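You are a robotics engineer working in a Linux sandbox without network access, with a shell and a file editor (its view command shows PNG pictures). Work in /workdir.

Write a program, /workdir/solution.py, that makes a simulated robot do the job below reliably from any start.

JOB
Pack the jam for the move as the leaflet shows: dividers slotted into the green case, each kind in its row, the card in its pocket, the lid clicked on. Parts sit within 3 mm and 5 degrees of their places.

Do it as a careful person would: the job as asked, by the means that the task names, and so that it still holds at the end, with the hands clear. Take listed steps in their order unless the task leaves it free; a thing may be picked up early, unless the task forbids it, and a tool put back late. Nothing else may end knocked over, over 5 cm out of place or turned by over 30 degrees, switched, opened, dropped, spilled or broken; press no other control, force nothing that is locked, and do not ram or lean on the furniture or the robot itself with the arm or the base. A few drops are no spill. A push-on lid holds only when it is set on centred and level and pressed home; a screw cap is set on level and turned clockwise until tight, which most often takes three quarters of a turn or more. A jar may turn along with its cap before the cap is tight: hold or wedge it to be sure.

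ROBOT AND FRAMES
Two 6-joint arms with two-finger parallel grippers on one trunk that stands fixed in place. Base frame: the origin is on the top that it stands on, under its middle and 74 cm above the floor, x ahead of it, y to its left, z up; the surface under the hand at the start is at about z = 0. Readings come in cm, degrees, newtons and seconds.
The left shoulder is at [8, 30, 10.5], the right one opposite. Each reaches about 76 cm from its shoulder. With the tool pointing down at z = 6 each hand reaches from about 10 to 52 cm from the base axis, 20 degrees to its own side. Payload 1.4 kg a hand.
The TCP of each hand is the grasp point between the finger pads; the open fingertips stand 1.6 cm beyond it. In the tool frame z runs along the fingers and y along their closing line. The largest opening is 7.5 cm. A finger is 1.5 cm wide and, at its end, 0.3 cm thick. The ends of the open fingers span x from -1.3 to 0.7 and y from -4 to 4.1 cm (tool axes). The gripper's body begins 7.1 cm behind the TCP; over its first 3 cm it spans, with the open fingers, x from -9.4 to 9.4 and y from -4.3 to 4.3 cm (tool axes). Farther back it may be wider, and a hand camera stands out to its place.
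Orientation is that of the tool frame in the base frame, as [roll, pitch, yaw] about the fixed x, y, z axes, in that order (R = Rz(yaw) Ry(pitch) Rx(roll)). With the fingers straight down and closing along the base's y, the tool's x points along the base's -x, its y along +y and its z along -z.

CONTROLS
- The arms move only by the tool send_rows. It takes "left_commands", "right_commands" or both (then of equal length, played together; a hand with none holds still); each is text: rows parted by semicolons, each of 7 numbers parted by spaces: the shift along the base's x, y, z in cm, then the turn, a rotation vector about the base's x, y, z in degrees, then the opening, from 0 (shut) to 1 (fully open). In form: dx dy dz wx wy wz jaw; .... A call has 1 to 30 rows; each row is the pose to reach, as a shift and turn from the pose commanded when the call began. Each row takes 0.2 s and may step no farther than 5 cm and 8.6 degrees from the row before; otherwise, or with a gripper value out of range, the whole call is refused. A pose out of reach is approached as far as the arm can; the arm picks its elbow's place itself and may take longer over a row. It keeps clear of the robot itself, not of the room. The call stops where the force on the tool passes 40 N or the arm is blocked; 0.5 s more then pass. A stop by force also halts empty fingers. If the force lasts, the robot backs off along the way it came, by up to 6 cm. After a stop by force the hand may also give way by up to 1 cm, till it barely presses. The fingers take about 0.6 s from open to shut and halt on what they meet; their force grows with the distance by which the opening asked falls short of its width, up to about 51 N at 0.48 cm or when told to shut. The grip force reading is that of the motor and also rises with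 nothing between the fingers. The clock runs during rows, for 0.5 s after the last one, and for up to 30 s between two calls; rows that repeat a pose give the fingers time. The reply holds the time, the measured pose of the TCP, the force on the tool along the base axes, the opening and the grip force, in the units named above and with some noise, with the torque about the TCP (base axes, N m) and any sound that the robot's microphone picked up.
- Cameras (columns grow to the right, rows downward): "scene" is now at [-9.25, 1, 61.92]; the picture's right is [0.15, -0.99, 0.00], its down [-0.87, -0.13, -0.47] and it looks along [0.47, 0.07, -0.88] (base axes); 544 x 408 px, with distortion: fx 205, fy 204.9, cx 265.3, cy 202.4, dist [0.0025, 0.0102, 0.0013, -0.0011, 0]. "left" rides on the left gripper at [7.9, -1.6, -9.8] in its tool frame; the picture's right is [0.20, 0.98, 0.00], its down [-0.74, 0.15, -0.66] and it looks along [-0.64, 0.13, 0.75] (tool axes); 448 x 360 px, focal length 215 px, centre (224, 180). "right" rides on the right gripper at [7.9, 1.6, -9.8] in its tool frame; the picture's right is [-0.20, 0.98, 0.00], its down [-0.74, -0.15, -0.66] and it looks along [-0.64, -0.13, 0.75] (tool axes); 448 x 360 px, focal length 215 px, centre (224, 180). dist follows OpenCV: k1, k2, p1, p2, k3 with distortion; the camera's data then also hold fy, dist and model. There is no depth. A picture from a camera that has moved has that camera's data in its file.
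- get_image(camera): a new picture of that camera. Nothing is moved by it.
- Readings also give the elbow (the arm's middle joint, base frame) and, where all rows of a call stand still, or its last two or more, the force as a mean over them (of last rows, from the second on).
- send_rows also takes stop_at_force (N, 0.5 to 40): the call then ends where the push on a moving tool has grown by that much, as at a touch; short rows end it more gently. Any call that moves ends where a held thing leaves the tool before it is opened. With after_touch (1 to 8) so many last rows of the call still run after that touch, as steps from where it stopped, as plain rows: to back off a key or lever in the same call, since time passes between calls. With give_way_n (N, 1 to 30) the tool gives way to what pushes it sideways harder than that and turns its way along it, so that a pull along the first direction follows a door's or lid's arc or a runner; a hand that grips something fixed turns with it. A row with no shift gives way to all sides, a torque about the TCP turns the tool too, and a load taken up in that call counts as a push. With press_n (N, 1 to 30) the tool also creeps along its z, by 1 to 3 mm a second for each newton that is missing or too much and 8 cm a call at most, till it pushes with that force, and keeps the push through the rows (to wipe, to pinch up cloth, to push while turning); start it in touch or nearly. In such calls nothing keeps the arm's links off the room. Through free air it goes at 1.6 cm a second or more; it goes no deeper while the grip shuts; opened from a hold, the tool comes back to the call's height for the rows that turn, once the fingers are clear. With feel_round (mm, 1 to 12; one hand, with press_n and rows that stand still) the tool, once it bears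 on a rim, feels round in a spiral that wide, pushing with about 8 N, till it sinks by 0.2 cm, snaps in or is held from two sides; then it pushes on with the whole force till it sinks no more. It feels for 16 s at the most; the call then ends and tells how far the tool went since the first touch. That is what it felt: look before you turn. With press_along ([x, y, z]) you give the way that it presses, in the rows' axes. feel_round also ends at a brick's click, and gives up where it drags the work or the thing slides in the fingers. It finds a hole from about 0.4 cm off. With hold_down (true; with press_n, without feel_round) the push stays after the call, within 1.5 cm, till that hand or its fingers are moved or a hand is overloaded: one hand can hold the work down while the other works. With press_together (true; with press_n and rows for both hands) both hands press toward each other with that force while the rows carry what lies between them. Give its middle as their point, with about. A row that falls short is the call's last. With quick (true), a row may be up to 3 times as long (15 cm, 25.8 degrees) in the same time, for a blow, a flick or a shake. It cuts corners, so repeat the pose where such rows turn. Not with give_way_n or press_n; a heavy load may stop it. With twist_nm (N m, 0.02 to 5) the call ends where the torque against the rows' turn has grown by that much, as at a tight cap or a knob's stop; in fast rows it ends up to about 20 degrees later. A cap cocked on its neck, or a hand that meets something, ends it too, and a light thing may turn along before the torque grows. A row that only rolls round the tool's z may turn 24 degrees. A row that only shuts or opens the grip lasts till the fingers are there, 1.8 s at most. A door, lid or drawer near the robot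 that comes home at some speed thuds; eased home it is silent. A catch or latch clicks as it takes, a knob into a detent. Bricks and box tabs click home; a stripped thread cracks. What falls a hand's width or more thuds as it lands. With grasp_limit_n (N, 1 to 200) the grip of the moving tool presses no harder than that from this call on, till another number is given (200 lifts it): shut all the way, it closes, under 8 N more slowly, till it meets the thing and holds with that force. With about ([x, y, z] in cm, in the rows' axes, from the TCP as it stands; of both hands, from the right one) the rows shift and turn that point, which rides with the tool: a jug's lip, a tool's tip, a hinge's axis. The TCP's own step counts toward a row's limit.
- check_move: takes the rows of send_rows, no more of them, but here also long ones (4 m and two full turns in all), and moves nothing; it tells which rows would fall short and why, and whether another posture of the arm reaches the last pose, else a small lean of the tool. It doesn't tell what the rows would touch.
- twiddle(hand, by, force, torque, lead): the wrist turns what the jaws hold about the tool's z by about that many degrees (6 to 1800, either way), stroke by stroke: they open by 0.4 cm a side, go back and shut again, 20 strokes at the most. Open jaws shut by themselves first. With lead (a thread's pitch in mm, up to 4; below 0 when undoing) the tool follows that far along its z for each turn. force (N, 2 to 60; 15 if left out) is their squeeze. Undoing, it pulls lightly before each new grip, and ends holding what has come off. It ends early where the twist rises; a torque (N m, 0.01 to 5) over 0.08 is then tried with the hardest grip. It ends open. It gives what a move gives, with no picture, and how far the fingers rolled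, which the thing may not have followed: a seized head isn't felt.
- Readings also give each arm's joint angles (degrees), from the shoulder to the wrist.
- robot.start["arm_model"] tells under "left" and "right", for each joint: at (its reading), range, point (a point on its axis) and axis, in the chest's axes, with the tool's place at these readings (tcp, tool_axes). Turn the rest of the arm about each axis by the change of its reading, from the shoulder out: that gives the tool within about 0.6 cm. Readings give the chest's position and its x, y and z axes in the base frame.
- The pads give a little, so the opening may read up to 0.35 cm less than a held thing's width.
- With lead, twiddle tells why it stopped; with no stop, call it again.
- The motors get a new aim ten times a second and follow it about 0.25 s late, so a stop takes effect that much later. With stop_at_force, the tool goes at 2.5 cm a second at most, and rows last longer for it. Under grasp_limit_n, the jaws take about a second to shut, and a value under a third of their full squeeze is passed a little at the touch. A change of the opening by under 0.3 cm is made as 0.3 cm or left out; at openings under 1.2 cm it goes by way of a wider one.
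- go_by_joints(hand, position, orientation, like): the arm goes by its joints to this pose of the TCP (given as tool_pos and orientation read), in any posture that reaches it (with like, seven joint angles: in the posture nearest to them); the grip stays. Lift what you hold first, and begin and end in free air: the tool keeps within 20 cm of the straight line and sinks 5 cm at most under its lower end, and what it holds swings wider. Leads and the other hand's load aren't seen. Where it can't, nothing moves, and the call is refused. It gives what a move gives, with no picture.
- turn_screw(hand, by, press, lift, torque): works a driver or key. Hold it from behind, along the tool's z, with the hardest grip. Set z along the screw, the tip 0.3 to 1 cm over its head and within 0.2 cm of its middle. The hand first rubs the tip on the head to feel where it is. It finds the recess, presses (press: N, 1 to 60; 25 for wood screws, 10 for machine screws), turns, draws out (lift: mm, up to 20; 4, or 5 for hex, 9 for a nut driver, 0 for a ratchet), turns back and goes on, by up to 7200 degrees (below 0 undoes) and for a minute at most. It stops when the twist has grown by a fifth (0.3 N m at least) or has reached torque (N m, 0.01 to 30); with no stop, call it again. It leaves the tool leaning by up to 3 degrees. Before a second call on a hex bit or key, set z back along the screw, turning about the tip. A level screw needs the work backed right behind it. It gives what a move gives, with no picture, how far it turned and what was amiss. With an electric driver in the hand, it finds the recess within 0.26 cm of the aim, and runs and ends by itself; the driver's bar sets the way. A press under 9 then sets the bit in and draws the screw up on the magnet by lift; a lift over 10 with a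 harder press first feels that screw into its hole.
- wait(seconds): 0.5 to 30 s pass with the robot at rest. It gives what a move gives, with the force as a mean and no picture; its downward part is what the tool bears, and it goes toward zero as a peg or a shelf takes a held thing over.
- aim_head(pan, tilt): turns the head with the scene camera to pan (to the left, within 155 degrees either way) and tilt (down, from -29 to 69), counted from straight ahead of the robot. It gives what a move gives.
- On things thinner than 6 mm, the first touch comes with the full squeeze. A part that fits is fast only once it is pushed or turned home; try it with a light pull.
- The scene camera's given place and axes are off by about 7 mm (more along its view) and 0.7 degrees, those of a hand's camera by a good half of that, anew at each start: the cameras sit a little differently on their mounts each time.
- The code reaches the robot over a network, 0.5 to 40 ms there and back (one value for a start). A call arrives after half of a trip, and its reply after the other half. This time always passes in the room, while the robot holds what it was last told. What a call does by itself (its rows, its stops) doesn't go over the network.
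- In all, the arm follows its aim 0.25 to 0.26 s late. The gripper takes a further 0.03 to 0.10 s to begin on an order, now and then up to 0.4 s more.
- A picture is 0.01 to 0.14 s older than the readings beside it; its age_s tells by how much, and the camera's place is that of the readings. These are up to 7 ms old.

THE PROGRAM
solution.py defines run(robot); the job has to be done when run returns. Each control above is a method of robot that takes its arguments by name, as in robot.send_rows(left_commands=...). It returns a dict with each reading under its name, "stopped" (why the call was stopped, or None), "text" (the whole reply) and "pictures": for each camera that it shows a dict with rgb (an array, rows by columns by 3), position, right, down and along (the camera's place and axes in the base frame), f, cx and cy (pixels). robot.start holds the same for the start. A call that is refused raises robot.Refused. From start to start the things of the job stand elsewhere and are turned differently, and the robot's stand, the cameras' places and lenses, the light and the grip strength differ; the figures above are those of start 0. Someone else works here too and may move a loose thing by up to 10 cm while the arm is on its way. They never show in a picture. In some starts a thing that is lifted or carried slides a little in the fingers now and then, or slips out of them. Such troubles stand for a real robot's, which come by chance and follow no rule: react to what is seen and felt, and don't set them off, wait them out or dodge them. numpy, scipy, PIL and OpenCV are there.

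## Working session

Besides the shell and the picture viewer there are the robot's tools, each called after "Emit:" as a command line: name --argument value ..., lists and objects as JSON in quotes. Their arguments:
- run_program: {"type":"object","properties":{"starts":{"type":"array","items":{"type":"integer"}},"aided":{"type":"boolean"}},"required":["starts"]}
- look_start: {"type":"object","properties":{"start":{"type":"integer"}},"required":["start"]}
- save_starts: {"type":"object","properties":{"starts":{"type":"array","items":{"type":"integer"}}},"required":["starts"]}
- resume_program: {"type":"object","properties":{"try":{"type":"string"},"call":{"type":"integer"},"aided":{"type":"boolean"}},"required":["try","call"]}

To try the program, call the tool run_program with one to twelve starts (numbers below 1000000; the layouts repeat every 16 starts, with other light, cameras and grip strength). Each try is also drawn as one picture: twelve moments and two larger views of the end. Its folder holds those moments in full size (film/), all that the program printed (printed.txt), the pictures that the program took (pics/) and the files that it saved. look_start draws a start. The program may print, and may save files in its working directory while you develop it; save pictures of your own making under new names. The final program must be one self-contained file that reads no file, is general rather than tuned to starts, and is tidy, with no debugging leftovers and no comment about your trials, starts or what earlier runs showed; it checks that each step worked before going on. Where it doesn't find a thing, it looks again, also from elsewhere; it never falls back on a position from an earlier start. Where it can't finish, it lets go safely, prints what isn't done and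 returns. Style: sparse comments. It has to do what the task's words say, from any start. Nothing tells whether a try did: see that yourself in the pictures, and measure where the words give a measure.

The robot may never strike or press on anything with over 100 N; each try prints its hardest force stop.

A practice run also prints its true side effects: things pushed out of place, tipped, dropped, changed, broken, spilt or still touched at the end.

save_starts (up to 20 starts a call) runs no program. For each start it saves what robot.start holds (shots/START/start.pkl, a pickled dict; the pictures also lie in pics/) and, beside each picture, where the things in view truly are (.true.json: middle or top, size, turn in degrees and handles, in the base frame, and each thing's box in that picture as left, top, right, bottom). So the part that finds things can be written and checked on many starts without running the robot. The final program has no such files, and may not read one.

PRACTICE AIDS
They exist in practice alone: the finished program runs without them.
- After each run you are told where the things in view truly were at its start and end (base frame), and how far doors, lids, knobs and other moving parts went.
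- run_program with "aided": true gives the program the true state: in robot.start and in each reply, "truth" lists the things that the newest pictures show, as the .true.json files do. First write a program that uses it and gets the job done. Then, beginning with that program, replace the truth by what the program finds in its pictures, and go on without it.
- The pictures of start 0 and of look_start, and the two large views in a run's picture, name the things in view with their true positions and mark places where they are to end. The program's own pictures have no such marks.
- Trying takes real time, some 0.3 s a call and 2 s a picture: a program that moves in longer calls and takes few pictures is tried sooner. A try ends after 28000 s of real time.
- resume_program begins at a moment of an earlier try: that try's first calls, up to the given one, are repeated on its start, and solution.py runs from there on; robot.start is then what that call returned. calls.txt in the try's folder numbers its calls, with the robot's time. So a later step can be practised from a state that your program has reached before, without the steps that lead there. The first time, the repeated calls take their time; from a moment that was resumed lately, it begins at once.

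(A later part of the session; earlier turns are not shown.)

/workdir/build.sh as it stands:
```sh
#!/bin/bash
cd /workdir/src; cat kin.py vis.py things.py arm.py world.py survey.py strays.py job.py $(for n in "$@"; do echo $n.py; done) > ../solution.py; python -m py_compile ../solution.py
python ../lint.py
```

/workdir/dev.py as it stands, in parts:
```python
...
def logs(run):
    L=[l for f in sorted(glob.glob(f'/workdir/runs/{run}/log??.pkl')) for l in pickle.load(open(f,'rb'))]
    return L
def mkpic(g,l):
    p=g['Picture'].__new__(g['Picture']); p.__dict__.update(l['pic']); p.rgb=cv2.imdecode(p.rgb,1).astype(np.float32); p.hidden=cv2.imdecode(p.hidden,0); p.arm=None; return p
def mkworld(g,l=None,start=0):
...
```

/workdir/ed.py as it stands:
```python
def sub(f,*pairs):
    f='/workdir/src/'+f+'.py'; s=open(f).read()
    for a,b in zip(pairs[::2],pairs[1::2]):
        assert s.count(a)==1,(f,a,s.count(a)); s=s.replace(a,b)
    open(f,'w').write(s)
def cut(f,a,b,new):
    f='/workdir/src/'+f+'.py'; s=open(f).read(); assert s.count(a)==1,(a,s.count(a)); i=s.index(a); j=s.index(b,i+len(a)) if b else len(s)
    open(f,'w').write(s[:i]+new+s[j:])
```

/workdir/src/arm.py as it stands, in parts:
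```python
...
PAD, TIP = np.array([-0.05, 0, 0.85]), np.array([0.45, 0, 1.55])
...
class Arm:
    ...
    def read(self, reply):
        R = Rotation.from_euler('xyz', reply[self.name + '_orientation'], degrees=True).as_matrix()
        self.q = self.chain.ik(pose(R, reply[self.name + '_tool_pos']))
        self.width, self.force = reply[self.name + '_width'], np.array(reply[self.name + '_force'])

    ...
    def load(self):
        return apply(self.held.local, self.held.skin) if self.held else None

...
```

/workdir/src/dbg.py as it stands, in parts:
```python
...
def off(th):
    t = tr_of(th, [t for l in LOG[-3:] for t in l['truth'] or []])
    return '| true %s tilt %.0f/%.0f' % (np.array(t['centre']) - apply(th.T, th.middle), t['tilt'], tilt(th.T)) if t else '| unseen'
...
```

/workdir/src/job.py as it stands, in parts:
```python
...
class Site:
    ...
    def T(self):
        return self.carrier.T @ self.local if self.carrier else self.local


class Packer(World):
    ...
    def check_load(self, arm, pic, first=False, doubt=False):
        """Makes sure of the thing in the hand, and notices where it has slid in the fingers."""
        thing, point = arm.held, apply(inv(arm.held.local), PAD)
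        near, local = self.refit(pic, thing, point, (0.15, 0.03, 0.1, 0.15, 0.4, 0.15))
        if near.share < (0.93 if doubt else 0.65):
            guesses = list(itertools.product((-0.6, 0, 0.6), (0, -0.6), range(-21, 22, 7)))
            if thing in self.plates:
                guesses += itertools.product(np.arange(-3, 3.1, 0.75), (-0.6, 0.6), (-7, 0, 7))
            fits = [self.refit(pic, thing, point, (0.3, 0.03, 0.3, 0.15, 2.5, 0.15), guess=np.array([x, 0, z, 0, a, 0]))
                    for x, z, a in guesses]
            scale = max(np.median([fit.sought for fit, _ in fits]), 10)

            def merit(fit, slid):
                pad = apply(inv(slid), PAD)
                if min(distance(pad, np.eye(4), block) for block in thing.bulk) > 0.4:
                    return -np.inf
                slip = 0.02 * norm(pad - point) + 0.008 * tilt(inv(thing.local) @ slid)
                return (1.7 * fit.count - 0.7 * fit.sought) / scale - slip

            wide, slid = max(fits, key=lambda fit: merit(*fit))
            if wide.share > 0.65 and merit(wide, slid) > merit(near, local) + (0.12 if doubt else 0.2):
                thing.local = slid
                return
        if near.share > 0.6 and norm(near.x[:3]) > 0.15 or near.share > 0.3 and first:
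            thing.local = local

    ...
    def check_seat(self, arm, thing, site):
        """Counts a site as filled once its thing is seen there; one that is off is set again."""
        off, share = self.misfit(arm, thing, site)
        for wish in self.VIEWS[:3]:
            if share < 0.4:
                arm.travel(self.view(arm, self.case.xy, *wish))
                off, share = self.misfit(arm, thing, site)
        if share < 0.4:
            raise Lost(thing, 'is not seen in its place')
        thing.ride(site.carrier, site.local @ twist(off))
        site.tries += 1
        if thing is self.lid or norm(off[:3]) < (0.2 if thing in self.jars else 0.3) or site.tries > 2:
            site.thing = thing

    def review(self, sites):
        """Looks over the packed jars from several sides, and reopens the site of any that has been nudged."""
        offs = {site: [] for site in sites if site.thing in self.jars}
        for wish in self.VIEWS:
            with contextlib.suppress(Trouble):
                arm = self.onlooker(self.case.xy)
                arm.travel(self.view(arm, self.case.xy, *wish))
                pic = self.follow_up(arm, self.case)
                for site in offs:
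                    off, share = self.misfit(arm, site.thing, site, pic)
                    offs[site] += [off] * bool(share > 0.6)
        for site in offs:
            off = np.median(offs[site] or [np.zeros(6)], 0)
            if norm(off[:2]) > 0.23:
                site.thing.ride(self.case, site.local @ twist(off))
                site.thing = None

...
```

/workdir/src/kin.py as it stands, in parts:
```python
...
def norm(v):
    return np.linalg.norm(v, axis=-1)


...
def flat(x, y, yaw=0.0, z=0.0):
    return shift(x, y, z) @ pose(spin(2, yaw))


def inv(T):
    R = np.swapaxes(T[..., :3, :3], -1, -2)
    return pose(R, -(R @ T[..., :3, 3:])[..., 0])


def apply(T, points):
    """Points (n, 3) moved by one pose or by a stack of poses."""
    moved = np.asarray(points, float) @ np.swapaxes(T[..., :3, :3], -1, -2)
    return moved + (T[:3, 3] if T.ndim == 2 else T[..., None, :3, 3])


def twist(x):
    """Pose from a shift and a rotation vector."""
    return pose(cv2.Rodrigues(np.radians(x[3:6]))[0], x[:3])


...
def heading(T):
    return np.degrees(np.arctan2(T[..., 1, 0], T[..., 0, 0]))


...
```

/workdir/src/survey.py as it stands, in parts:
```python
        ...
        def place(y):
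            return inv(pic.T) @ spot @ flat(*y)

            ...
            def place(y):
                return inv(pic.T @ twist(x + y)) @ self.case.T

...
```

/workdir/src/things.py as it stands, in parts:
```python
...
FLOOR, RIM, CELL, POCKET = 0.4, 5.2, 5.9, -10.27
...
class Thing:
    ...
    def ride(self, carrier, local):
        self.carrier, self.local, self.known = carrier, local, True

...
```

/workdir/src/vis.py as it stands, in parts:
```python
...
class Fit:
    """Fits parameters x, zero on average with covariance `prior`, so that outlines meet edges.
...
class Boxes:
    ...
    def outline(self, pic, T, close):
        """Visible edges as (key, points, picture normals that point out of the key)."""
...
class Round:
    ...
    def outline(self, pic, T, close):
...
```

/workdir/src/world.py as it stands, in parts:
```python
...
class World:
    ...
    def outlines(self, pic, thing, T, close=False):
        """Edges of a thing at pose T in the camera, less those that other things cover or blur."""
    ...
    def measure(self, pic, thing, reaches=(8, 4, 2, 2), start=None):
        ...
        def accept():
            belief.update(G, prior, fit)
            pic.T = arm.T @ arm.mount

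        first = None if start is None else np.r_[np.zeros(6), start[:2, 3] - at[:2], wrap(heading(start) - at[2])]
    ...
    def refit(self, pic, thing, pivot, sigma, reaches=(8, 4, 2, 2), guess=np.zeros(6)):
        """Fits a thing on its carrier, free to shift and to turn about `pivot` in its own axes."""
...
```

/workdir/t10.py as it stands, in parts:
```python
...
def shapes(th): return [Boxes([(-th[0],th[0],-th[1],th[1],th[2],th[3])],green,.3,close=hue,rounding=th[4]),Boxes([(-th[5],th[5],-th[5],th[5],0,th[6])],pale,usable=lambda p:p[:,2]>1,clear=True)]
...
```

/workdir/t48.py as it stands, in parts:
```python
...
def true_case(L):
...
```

View /workdir/v/a.png

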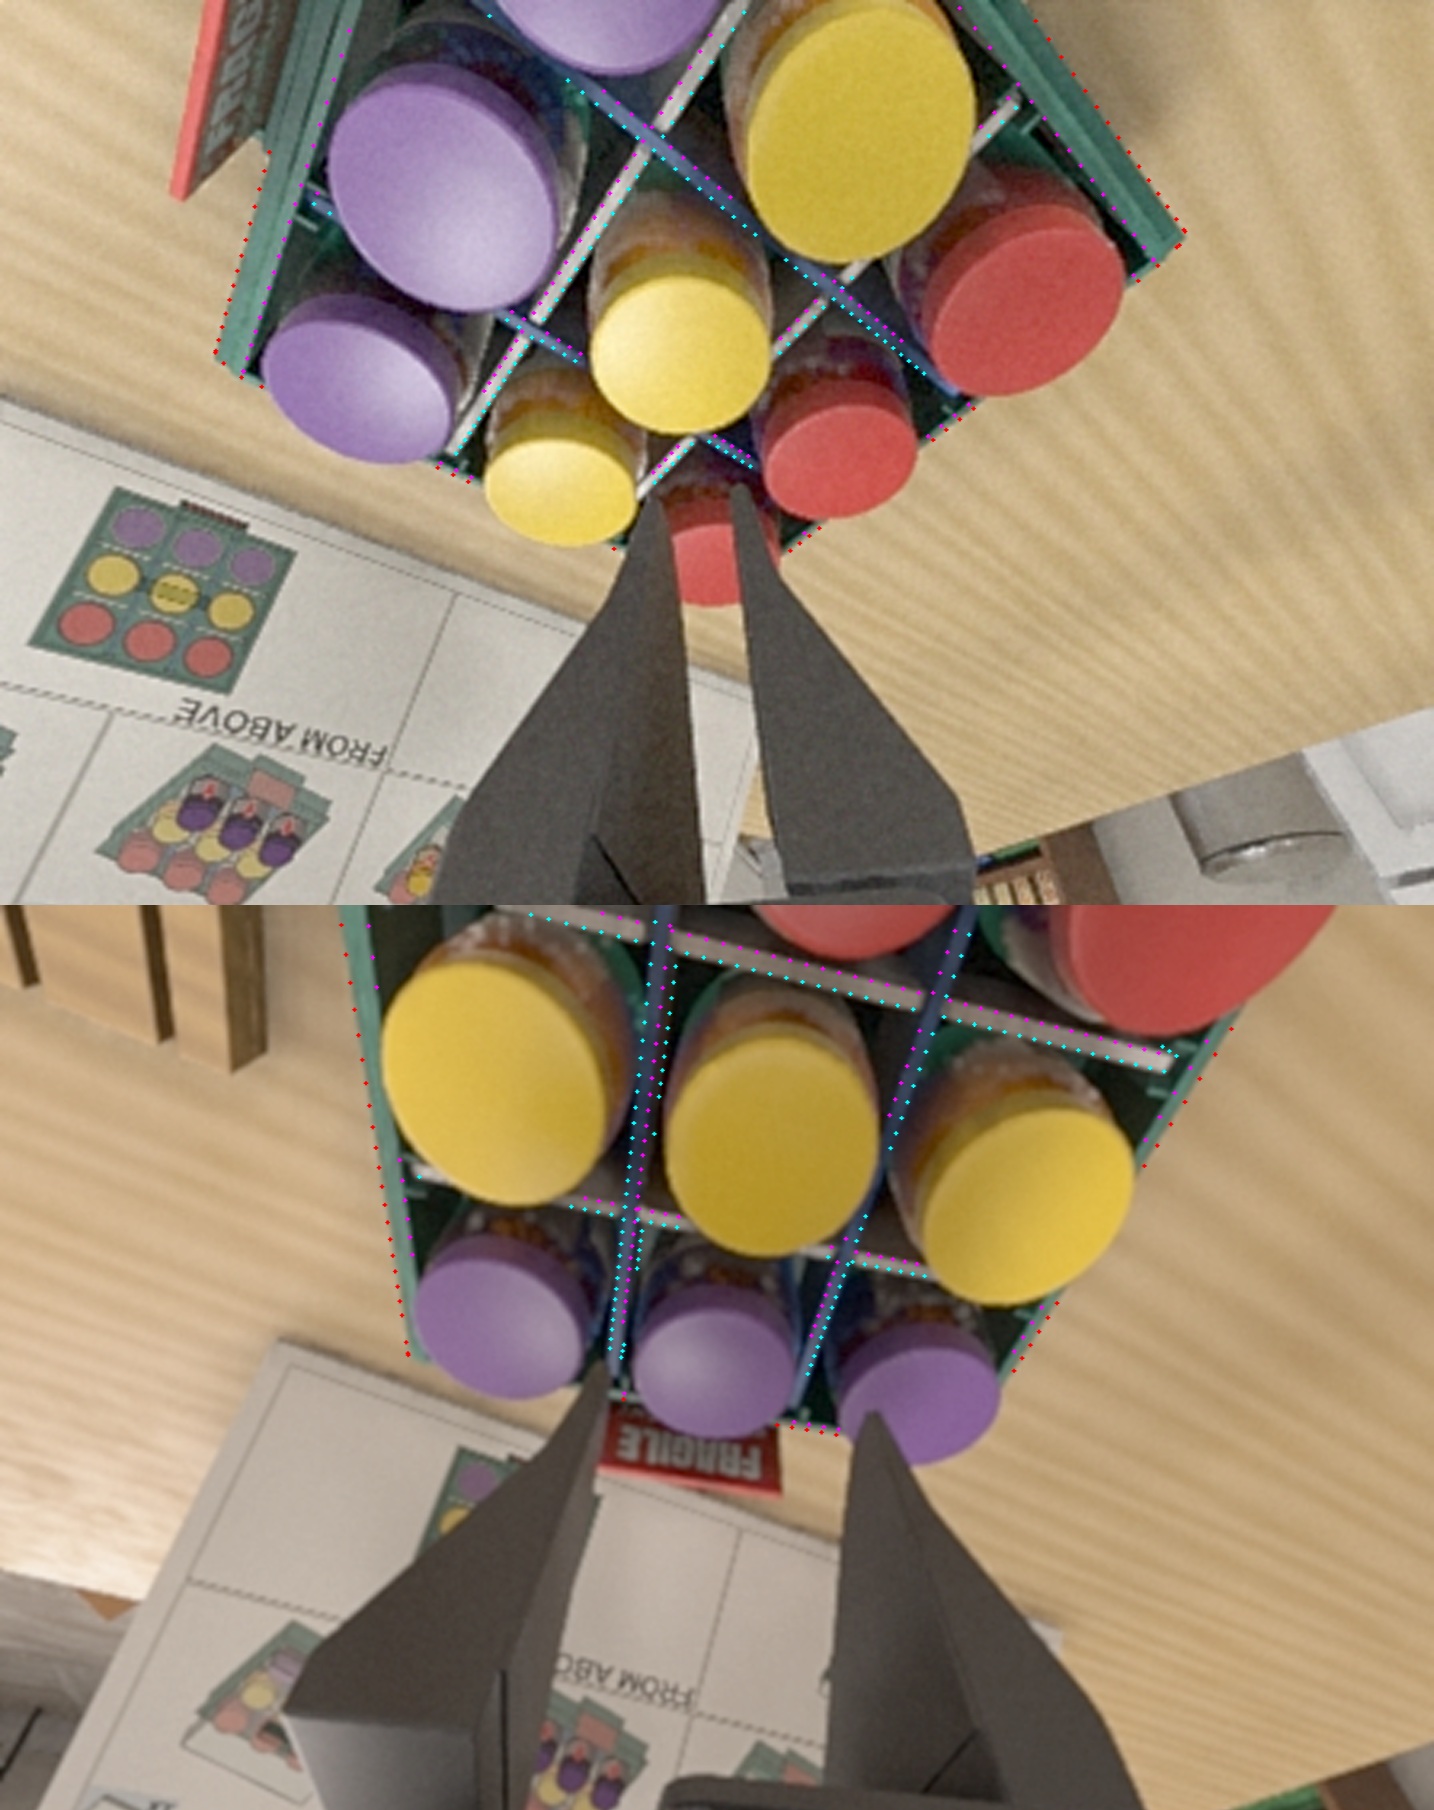

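```bash
cd /workdir && cat > t50.py <<'E'
from t48 import *
import warnings; warnings.simplefilter('ignore')
cells=np.array([(x,y) for y in (CELL,0,-CELL) for x in (-CELL,0,CELL)])
def data(run):
    L=logs(run); C=true_case(L)
    ns=sorted({int(m) for m in re.findall(r'REVIEW (\d+)',open(f'runs/{run}/debug.txt').read())})
    tr=[t for l2 in L if l2['n'] in ns for t in l2['truth'] if 'jar' in t['name']]
    pts=apply(inv(C),np.array([t['centre'] for t in tr]))[:,:2]
    return [l for l in L if l['n'] in ns],np.array([pts[norm(pts-c).argmin()]-c for c in cells])
import os
if not os.path.exists('v/rev.pkl'): pickle.dump({r:data(r) for r in sorted(os.listdir('runs')) if r.startswith('030')},open('v/rev.pkl','wb'))
DATA=pickle.load(open('v/rev.pkl','rb'))
def nominal(t):
    p=t.local[:3,3]; return flat(*np.round(p[:2]/2.95)*2.95,np.round(heading(t.local)/90)*90,FLOOR)
def variant(l,name):
    w=mkworld(g,l); p=mkpic(g,l); p.arm=w.arms[l['tag']=='right']
    if 'nom' in name:
        for t in w.plates[:4]: t.local=nominal(t)
    def groups(T,c):
        G=w.outlines(p,w.case,T,c)
        n0=len(w.case.shapes[0].outline(p,T,c)); per=(len(G)-n0)//4
        if 'case' in name: G=G[:n0]
        if 'outer' in name: G=G[:1]
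        if 'white' in name: G=G[:n0+2*per]
        if 'divs' in name: G=G[n0:]
        return G
    S=inv(p.T)@w.case.T; sig=np.array([.3,.3,.15,.3,.3,.5])*(3 if 'loose' in name else 1)
    f=Fit(p,lambda y,c:groups(S@twist(y),c),lambda y:S@twist(y),np.diag(sig)**2,(8,4,2,2))
    p.T=w.case.T@inv(S@twist(f.x)); out=[]
    for c in cells:
        t=min(w.jars,key=lambda t:norm(t.local[:2,3]-c)); old=t.local; t.local=flat(*c,0,FLOOR)
        r=w.refit(p,t,np.zeros(3),(0.3,0.3,0.001,0.1,0.1,0.1),(12,6,3,2,2))[0]; t.local=old
        out.append(r.x[:2] if r.share>.6 else [np.nan]*2)
    return out
if __name__=='__main__':
  for name in sys.argv[1:]:
    E=np.array([np.array([variant(l,name) for l in Ls])-true for Ls,true in DATA.values()]); m=np.nanmedian(E,1)
    print(name,'per view',np.sqrt(np.nanmean(E**2,(0,2,3))).round(3)*100,'median %.3f'%np.sqrt(np.nanmean(m**2)),'bias',np.nanmean(m,1).ravel(),flush=True)
E
(OMP_NUM_THREADS=1 python t50.py all nom case outer & sleep 20;  OMP_NUM_THREADS=1 python t50.py white_nom divs_nom case_loose nom_loose; wait)
```

```text
all per view [6.6 6.1 7.9 5.3 6.7 6.  8.3] median 0.057 bias [ 0.07 -0.03 -0.05 -0.01 -0.07 -0.   -0.03  0.08  0.02  0.05  0.04  0.07  0.02  0.    0.02  0.  ]
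white_nom per view [4.5 4.8 7.3 3.9 4.9 5.  9. ] median 0.042 bias [ 0.02  0.    0.01  0.02 -0.04 -0.03  0.01  0.03  0.06  0.02  0.    0.04 -0.    0.02  0.01  0.02]
nom per view [4.5 4.4 7.2 4.  4.8 4.4 8.4] median 0.043 bias [ 0.01  0.01 -0.    0.02 -0.05 -0.03 -0.    0.04  0.04  0.01  0.02  0.04  0.01  0.03  0.02  0.02]
divs_nom per view [5.3 5.  7.4 6.7 5.6 4.8 8.2] median 0.051 bias [ 0.01  0.03 -0.    0.03 -0.04 -0.03 -0.    0.04  0.03  0.01  0.02  0.04  0.01  0.02  0.01  0.03]
case per view [ 5.5  5.2  9.7  4.6  4.7  4.7 10.1] median 0.045 bias [ 0.02  0.01  0.01 -0.01 -0.03 -0.01  0.01  0.02  0.06  0.01 -0.01  0.07  0.01  0.06  0.02  0.04]
case_loose per view [6.5 5.3 8.7 4.5 4.9 4.6 8.9] median 0.045 bias [ 0.01  0.01  0.02 -0.02 -0.01  0.02  0.01  0.01  0.06 -0.01  0.    0.07  0.01  0.05  0.03  0.03]
outer per view [ 6.   5.5 13.1  5.1  4.7  5.1 11.7] median 0.052 bias [ 0.02  0.03  0.01  0.04 -0.05 -0.02  0.01  0.02  0.06  0.01 -0.    0.08  0.02  0.06  0.01  0.05]
nom_loose per view [4.7 4.3 6.9 4.7 5.  4.5 8. ] median 0.043 bias [ 0.01  0.01 -0.    0.02 -0.05 -0.03 -0.01  0.04  0.04  0.01  0.02  0.04  0.01  0.03  0.01  0.02]
```

```bash
cd /workdir && python - <<'E'
from ed import *
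sub('world','''            pic.T = arm.T @ arm.mount
''','''            pic.T = thing.T @ inv(place(fit.x))
''')
sub('job','''        thing, point = arm.held, apply(inv(arm.held.local), PAD)
''','''        thing, point, pic.T = arm.held, apply(inv(arm.held.local), PAD), arm.T @ arm.mount
''','''        thing.ride(site.carrier, site.local @ twist(off))
        site.tries += 1
        if thing is self.lid or norm(off[:3]) < (0.2 if thing in self.jars else 0.3) or site.tries > 2:
            site.thing = thing
''','''        site.tries += 1
        if thing is self.lid or norm(off[:3]) < (0.2 if thing in self.jars else 0.3) or site.tries > 2:
            site.thing = thing
        thing.ride(site.carrier, site.local if site.thing and thing in self.plates else site.local @ twist(off))
''','''norm(off[:2]) > 0.23''','''norm(off[:2]) > 0.22''')
E
grep -n "pic\.T\|accept" src/survey.py src/strays.py | head -30; for r in runs/030*; do echo $r; grep -h "DONE card\|DONE white\|DONE blue" $r/debug.txt | cut -c1-170; done
```

```text
src/survey.py:21:            points = apply(inv(pic.T), (np.array(centres)[:, None] + cube * radius).reshape(-1, 3))
src/survey.py:77:                points = apply(inv(pic.T) @ thing.T, np.vstack([skin(block) for block in thing.bulk]))
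src/survey.py:118:            return inv(pic.T) @ spot @ flat(*y)
src/survey.py:125:        T, evidence = inv(pic.T) @ self.case.T, np.zeros(4)
src/survey.py:142:                return inv(pic.T @ twist(x + y)) @ self.case.T
src/survey.py:152:        away = (grid - pic.T[:3, 3]) * [1, 1, 0]
src/strays.py:71:                depth = np.minimum(shape.depth(inv(pic.T) @ thing.T, rays), 1e3).astype(np.float32)
src/strays.py:91:        scale = pic.f[0] / norm(np.r_[self.spot, 3] - pic.T[:3, 3])
runs/030_start17
 DONE white divider [ 0.   -0.01 -0.03  0.03 -0.01  0.12] 0.97  | true [0.  3.  2.6] err [0.   0.05 0.  ] yaw 0.0 tilt 0.0/0.0
 DONE white divider [ 0.   -0.03 -0.03  0.44  0.02  0.02] 0.95  | true [ 0.  -2.9  2.6] err [0.   0.05 0.  ] yaw 0.0 tilt 0.0/0.0
 DONE blue divider [ 0.   -0.02 -0.04  0.42 -0.02  0.16] 0.98  | true [2.9 0.  2.6] err [-0.05 -0.    0.  ] yaw 0.0 tilt 0.0/0.0
 DONE blue divider [ 0.   -0.08 -0.02  0.28 -0.07  0.1 ] 0.97  | true [-2.9  0.   2.6] err [0.05 0.   0.  ] yaw 0.0 tilt 0.0/0.0
 DONE card [-0.    0.01 -0.15 -0.34  0.37 -0.38] 0.92  | true [ -0.  -10.2   3.8] err [-0.    0.07  0.  ] yaw 0.0 tilt 1.0/0.0
runs/030_start20
 DONE white divider [-0.09 -0.02 -0.03 -0.07 -0.53 -0.06] 0.91  | true [0.09 2.92 2.6 ] err [ 0.09 -0.03  0.  ] yaw 0.0 tilt 0.0/0.0
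 DONE white divider [ 0.   -0.04 -0.02 -0.19 -0.06  0.1 ] 0.95  | true [-0.04 -3.02  2.6 ] err [-0.04 -0.07  0.  ] yaw 0.0 tilt 0.0/0.0
 DONE blue divider [-0.    0.02 -0.05 -0.36  0.04  0.23] 0.96  | true [ 3.   -0.11  2.6 ] err [ 0.05 -0.11  0.  ] yaw 0.0 tilt 0.0/0.0
 DONE blue divider [ 0.    0.02 -0.05 -0.33 -0.08 -0.03] 0.98  | true [-2.86 -0.1   2.6 ] err [ 0.09 -0.1   0.  ] yaw 0.0 tilt 0.0/0.0
 DONE card [ 0.    0.02 -0.01  0.32 -0.36 -0.09] 0.65  | true [  0.05 -10.3    3.8 ] err [ 0.05 -0.03  0.  ] yaw 0.0 tilt 0.0/0.0
runs/030_start26
 DONE white divider [-0.    0.    0.   -0.07  0.11  0.1 ] 0.88  | true [0.01 2.99 2.6 ] err [0.01 0.04 0.  ] yaw 0.0 tilt 0.0/0.0
 DONE white divider [-0.    0.03 -0.03 -0.11  0.07  0.17] 0.97  | true [-0.03 -2.95  2.6 ] err [-0.03 -0.    0.  ] yaw 0.0 tilt 0.0/0.0
 DONE blue divider [-0.    0.01 -0.04 -0.27  0.09 -0.05] 0.97  | true [3.02 0.04 2.6 ] err [0.07 0.04 0.  ] yaw -1.0 tilt 0.0/0.0
 DONE blue divider [ 0.    0.03 -0.03 -0.51  0.13 -0.13] 0.93  | true [-2.9   0.17  2.6 ] err [0.05 0.17 0.  ] yaw -1.0 tilt 0.0/0.0
 DONE card [-0.03 -0.04 -0.13  0.22 -0.09  0.22] 0.78  | true [ -0.09 -10.33   3.8 ] err [-0.09 -0.06  0.  ] yaw 0.0 tilt 0.0/0.0
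runs/030_start27
 DONE white divider [-0.   -0.03  0.03 -0.09 -0.05 -0.03] 0.98  | true [0.06 3.   2.6 ] err [0.06 0.05 0.  ] yaw 0.0 tilt 0.0/0.0
 DONE white divider [ 0.    0.05  0.04 -0.21 -0.05 -0.04] 1.00  | true [-0.04 -2.9   2.6 ] err [-0.04  0.05  0.  ] yaw 0.0 tilt 0.0/0.0
 DONE blue divider [-0.    0.04 -0.04 -0.26  0.04  0.17] 0.96  | true [ 3.01 -0.05  2.6 ] err [ 0.06 -0.05  0.  ] yaw 1.0 tilt 0.0/0.0
 DONE blue divider [ 0.   -0.01 -0.02 -0.07 -0.07 -0.01] 0.97  | true [-2.89  0.05  2.6 ] err [0.06 0.05 0.  ] yaw 0.0 tilt 0.0/0.0
 DONE card [ 0.02  0.08 -0.08 -0.53 -0.07 -0.1 ] 0.66  | true [  0.23 -10.31   3.8 ] err [ 0.23 -0.04  0.  ] yaw 0.0 tilt 0.0/0.0
runs/030_start28
 DONE white divider [-0.   -0.02 -0.01 -0.3  -0.11 -0.1 ] 0.79  | true [-0.06  2.9   2.6 ] err [-0.06 -0.05  0.  ] yaw 0.0 tilt 0.0/0.0
 DONE white divider [ 0.    0.03 -0.02 -0.49 -0.12 -0.21] 0.98  | true [ 0.04 -2.9   2.6 ] err [0.04 0.05 0.  ] yaw 0.0 tilt 0.0/0.0
 DONE blue divider [ 0.    0.01 -0.03 -0.04 -0.09 -0.06] 0.98  | true [ 2.99 -0.05  2.6 ] err [ 0.04 -0.05  0.  ] yaw 0.0 tilt 0.0/0.0
 DONE blue divider [ 0.   -0.01 -0.02 -0.17 -0.02  0.07] 0.97  | true [-2.91 -0.05  2.6 ] err [ 0.04 -0.05  0.  ] yaw 0.0 tilt 0.0/0.0
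 DONE card [ 0.    0.03 -0.09 -1.36 -0.02 -0.12] 0.91  | true [ -0.13 -10.3    3.8 ] err [-0.13 -0.03  0.  ] yaw 0.0 tilt 0.0/0.0
runs/030_start29
 DONE white divider [-0.    0.03 -0.01  0.11 -0.07  0.21] 0.93  | true [0.06 2.9  2.6 ] err [ 0.06 -0.05  0.  ] yaw 0.0 tilt 0.0/0.0
 DONE white divider [ 0.    0.06  0.    0.03  0.07 -0.05] 0.86  | true [ 0.06 -2.9   2.6 ] err [0.06 0.05 0.  ] yaw 0.0 tilt 0.0/0.0
 DONE blue divider [-0.   -0.   -0.02  0.02  0.13 -0.19] 1.00  | true [2.91 0.05 2.6 ] err [-0.04  0.05  0.  ] yaw 0.0 tilt 0.0/0.0
 DONE blue divider [-0.   -0.02 -0.04  0.29  0.08 -0.05] 1.00  | true [-2.99  0.05  2.6 ] err [-0.04  0.05  0.  ] yaw 0.0 tilt 0.0/0.0
 DONE card [-0.    0.06 -0.09 -2.38  0.05 -0.32] 0.80  | true [ -0.07 -10.2    3.8 ] err [-0.07  0.07  0.  ] yaw 0.0 tilt 2.0/0.0
runs/030_start30
 DONE white divider [ 0.   -0.03 -0.03  0.01 -0.02  0.06] 0.96  | true [0.1 3.  2.6] err [0.1  0.05 0.  ] yaw 0.0 tilt 0.0/0.0
 DONE white divider [ 0.   -0.01 -0.02  0.19  0.01  0.01] 0.98  | true [ 0.1 -2.9  2.6] err [0.1  0.05 0.  ] yaw 0.0 tilt 0.0/0.0
 DONE blue divider [-0.   -0.03 -0.01  0.45 -0.11 -0.15] 0.64  | true [2.9 0.1 2.6] err [-0.05  0.1   0.  ] yaw 0.0 tilt 0.0/0.0
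 DONE blue divider [ 0.   -0.   -0.04  0.11 -0.1  -0.12] 0.94  | true [-3.   0.1  2.6] err [-0.05  0.1   0.  ] yaw 0.0 tilt 0.0/0.0
 DONE card [ 0.01 -0.08 -0.04  2.51  0.18 -0.02] 0.94  | true [  0.  -10.4   3.8] err [ 0.   -0.13  0.  ] yaw 0.0 tilt 3.0/0.0
runs/030_start31
 DONE white divider [-0.   -0.01  0.01  0.19 -0.07 -0.08] 0.94  | true [0.06 3.04 2.6 ] err [0.06 0.09 0.  ] yaw 0.0 tilt 0.0/0.0
 DONE white divider [-0.   -0.01  0.    0.19 -0.02 -0.05] 0.92  | true [-0.01 -2.88  2.6 ] err [-0.01  0.07  0.  ] yaw 0.0 tilt 0.0/0.0
 DONE blue divider [-0.    0.01 -0.04 -0.08 -0.04  0.12] 0.96  | true [ 2.95 -0.02  2.6 ] err [-0.   -0.02  0.  ] yaw 0.0 tilt 0.0/0.0
 DONE blue divider [ 0.07 -0.02  0.    0.05  0.36  0.02] 0.85  | true [-2.9   0.18  2.6 ] err [0.05 0.18 0.  ] yaw -1.0 tilt 0.0/0.0
 DONE card [-0.05 -0.03  0.02  0.05 -0.29 -0.42] 0.74  | true [ -0.13 -10.16   3.8 ] err [-0.13  0.11  0.  ] yaw -1.0 tilt 0.0/0.0
```

```bash
cd /workdir; grep -h "drop from\|DROP\|TROUBLE" runs/024_start1/brief.txt runs/025_start10/brief.txt | cut -c1-120; echo; grep -H "drop from" runs/0{1,2,3}*/brief.txt | wc -l; for r in runs/0*; do if [ -f $r/brief.txt ] && grep -q "slipped out" $r/brief.txt; then echo $r; grep -B3 -A1 "slipped out" $r/brief.txt | grep "DROP\|drop from\|LOCATED" | cut -c1-140; fi; done
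```

```text
drop from [ 41.   -22.27   8.47]
DROP 286 right cherry jar [ 40.93 -22.3    0.  ] pad [ 40.89 -22.29  14.72]
TROUBLE 286 the cherry jar FAKE fell
TROUBLE 453 the cherry jar is not where it was
TROUBLE 634 the cherry jar is not where it was
TROUBLE 685 the fingers miss the cherry jar
drop from [ 36.59 -47.51  17.3 ]
DROP 688 right cherry jar [ 35.6  -44.45   0.  ] pad [ 34.74 -43.45  15.77]
TROUBLE 688 the cherry jar slipped out of the fingers
TROUBLE 735 the fingers do not get to the cherry jar
TROUBLE 788 the case is not where it was
drop from [20.17 30.63  7.69]
DROP 882 left peach jar [20.11 30.62  0.  ] pad [20.1  30.65 14.09]
TROUBLE 882 the peach jar FAKE fell
TROUBLE 933 the peach jar is not where it was
TROUBLE 1002 the peach jar is not found
TROUBLE 1069 the peach jar is not found
TROUBLE 1136 the peach jar is not found
drop from [ 28.27 -16.33  10.39]
DROP 1218 right fig jar [ 28.2  -16.35   0.  ] pad [ 28.12 -16.37  16.51]
TROUBLE 1218 the fig jar FAKE fell
TROUBLE 1306 the fig jar is not where it was
TROUBLE 1481 the fig jar does not go in
TROUBLE 1562 the fig jar does not go in
TROUBLE 1646 the fig jar does not go in
TROUBLE 1720 the fig jar does not go in
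drop from [ 33.98 -53.16  10.79]
DROP 1825 right lid [ 33.78 -52.99   0.  ] pad [ 33.74 -52.91  15.18]
TROUBLE 1825 the lid FAKE fell
drop from [31.72 -4.85 10.31]
DROP 73 right white divider [31.72 -4.84  0.  ] pad [31.11 -5.9  13.62]
TROUBLE 73 the white divider FAKE fell
TROUBLE 127 the fingers miss the white divider
drop from [32.24 41.46 18.56]
DROP 128 left white divider [33.46 39.67  0.  ] pad [37.91 43.46 23.3 ]
TROUBLE 128 the white divider slipped out of the fingers
TROUBLE 172 the white divider is not where it was
TROUBLE 204 the white divider is not where it was
TROUBLE 245 the white divider is not where it was
drop from [45.55 -8.87  4.85]
DROP 308 left white divider [43.4  -9.25  0.  ] pad [41.55 -2.57  7.9 ]
TROUBLE 308 the white divider FAKE fell
drop from [16.76 10.95  8.34]
DROP 418 right white divider [18.95 11.13  0.  ] pad [18.51 16.24  9.22]
TROUBLE 418 the white divider slipped out of the fingers
drop from [17.04 11.14  0.82]
DROP 573 left white divider [19.23 11.08  0.  ] pad [19.35 17.56  1.93]
TROUBLE 573 the white divider slipped out of the fingers
TROUBLE 732 the left arm has no free way
drop from [34.71 -8.61 11.07]
DROP 852 right blue divider [34.68 -8.62  0.  ] pad [33.42 -8.76 14.42]
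TROUBLE 852 the blue divider FAKE fell
drop from [33.09  0.07  8.34]
DROP 1027 right blue divider [33.07  0.05  0.  ] pad [31.78 -0.27 11.63]
TROUBLE 1027 the blue divider FAKE fell
drop from [ 35.67 -20.46   9.73]
DROP 1177 right card [ 35.79 -20.34   0.  ] pad [ 37.63 -19.69  15.65]
TROUBLE 1177 the card FAKE fell

91
runs/024_start1
drop from [ 36.59 -47.51  17.3 ]
DROP 688 right cherry jar [ 35.6  -44.45   0.  ] pad [ 34.74 -43.45  15.77]
LOCATED 718 cherry jar (array([33.1, -6.3,  4.1]), array([-0.1,  1. , -0.1]), False) | true [ 1.37  0.19 -1.21] tilt 90/98
runs/024_start3
drop from [ 32.57 -13.34  13.44]
DROP 388 right cherry jar [ 30.38 -15.1    0.  ] pad [ 28.42 -16.8   16.94]
LOCATED 420 cherry jar (array([41.6, -4.3,  6.1]), array([-0.4, -0.9,  0.3]), False) | true [-0.79  1.26 -0.12] tilt 51/74
runs/024_start5
drop from [17.97 -0.32  6.09]
DROP 908 right fig jar [17.96 -0.33  0.  ] pad [17.95 -0.36 12.38]
LOCATED 928 fig jar (array([17.1, -0.6,  4.2]), array([-0. ,  0.3,  1. ]), False) | true [-0.52  0.22 -0.79] tilt 0/18
runs/024_start9
drop from [23.89 -2.95 25.5 ]
DROP 560 right peach jar [24.7   0.12  0.  ] pad [24.21 -0.65 26.72]
drop from [35.67 27.7   6.23]
runs/025_start10
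drop from [32.24 41.46 18.56]
DROP 128 left white divider [33.46 39.67  0.  ] pad [37.91 43.46 23.3 ]
LOCATED 158 white divider (array([33.2, 68.7,  3.9]), array([-0.3, -0.9, -0.1]), 'table') | true [-14.24 -58.89  -3.7 ] tilt 90/98
drop from [16.76 10.95  8.34]
DROP 418 right white divider [18.95 11.13  0.  ] pad [18.51 16.24  9.22]
LOCATED 454 white divider (array([19.1, 11.7,  0.2]), array([0., 1., 0.]), 'table') | true [ 0.11 -0.5   0.05] tilt 90/90
drop from [17.04 11.14  0.82]
DROP 573 left white divider [19.23 11.08  0.  ] pad [19.35 17.56  1.93]
LOCATED 608 white divider (array([19.3,  9.8,  0.2]), array([0., 1., 0.]), 'table') | true [ 0.12 -0.49  0.05] tilt 90/90
runs/027_start16
drop from [43.61 37.31  8.37]
DROP 253 left cherry jar [43.57 37.31  0.  ] pad [43.48 37.24 14.62]
LOCATED 270 cherry jar (array([42.5, 39.5,  3.4]), array([0., 0., 1.]), None) | true [-0.11 -0.04  0.  ] tilt 0/0
runs/027_start21
drop from [ 9.51 11.71  7.64]
DROP 397 right peach jar [ 9.5  11.68  0.  ] pad [ 9.5  11.64 13.84]
LOCATED 412 peach jar (array([ 9.7, 11.1,  3.4]), array([0., 0., 1.]), None) | true [-0.98  0.54  0.  ] tilt 0/0
runs/027_start24
drop from [ 31.02 -25.17   6.76]
DROP 97 right white divider [ 31.02 -25.18   0.  ] pad [ 29.7  -25.04  10.  ]
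LOCATED 116 lid (array([ 31.7, -52.3,   2.8]), array([0., 0., 1.]), None) | true [-0.88 -0.11  0.  ] tilt 0/0
drop from [33.16 30.64  6.82]
DROP 373 left peach jar [33.12 30.62  0.  ] pad [33.09 30.58 12.92]
LOCATED 390 peach jar (array([32.8, 30.7,  3.4]), array([0., 0., 1.]), None) | true [ 0.03 -0.7   0.  ] tilt 0/0
runs/030_start26
drop from [ 45.32 -41.96   6.43]
DROP 550 right lid [ 45.3  -41.95   0.  ] pad [ 45.25 -41.94  10.79]
LOCATED 570 lid (array([ 45. , -41.8,   2.8]), array([0., 0., 1.]), None) | true [-0.75 -1.18  0.  ] tilt 0/0grep: runs/01*/brief.txt: No such file or directory
```

```bash
cd /workdir && ./build.sh dbg ex6; cp -r src old/src_031
```

```text
ATTR? w sum 288
```

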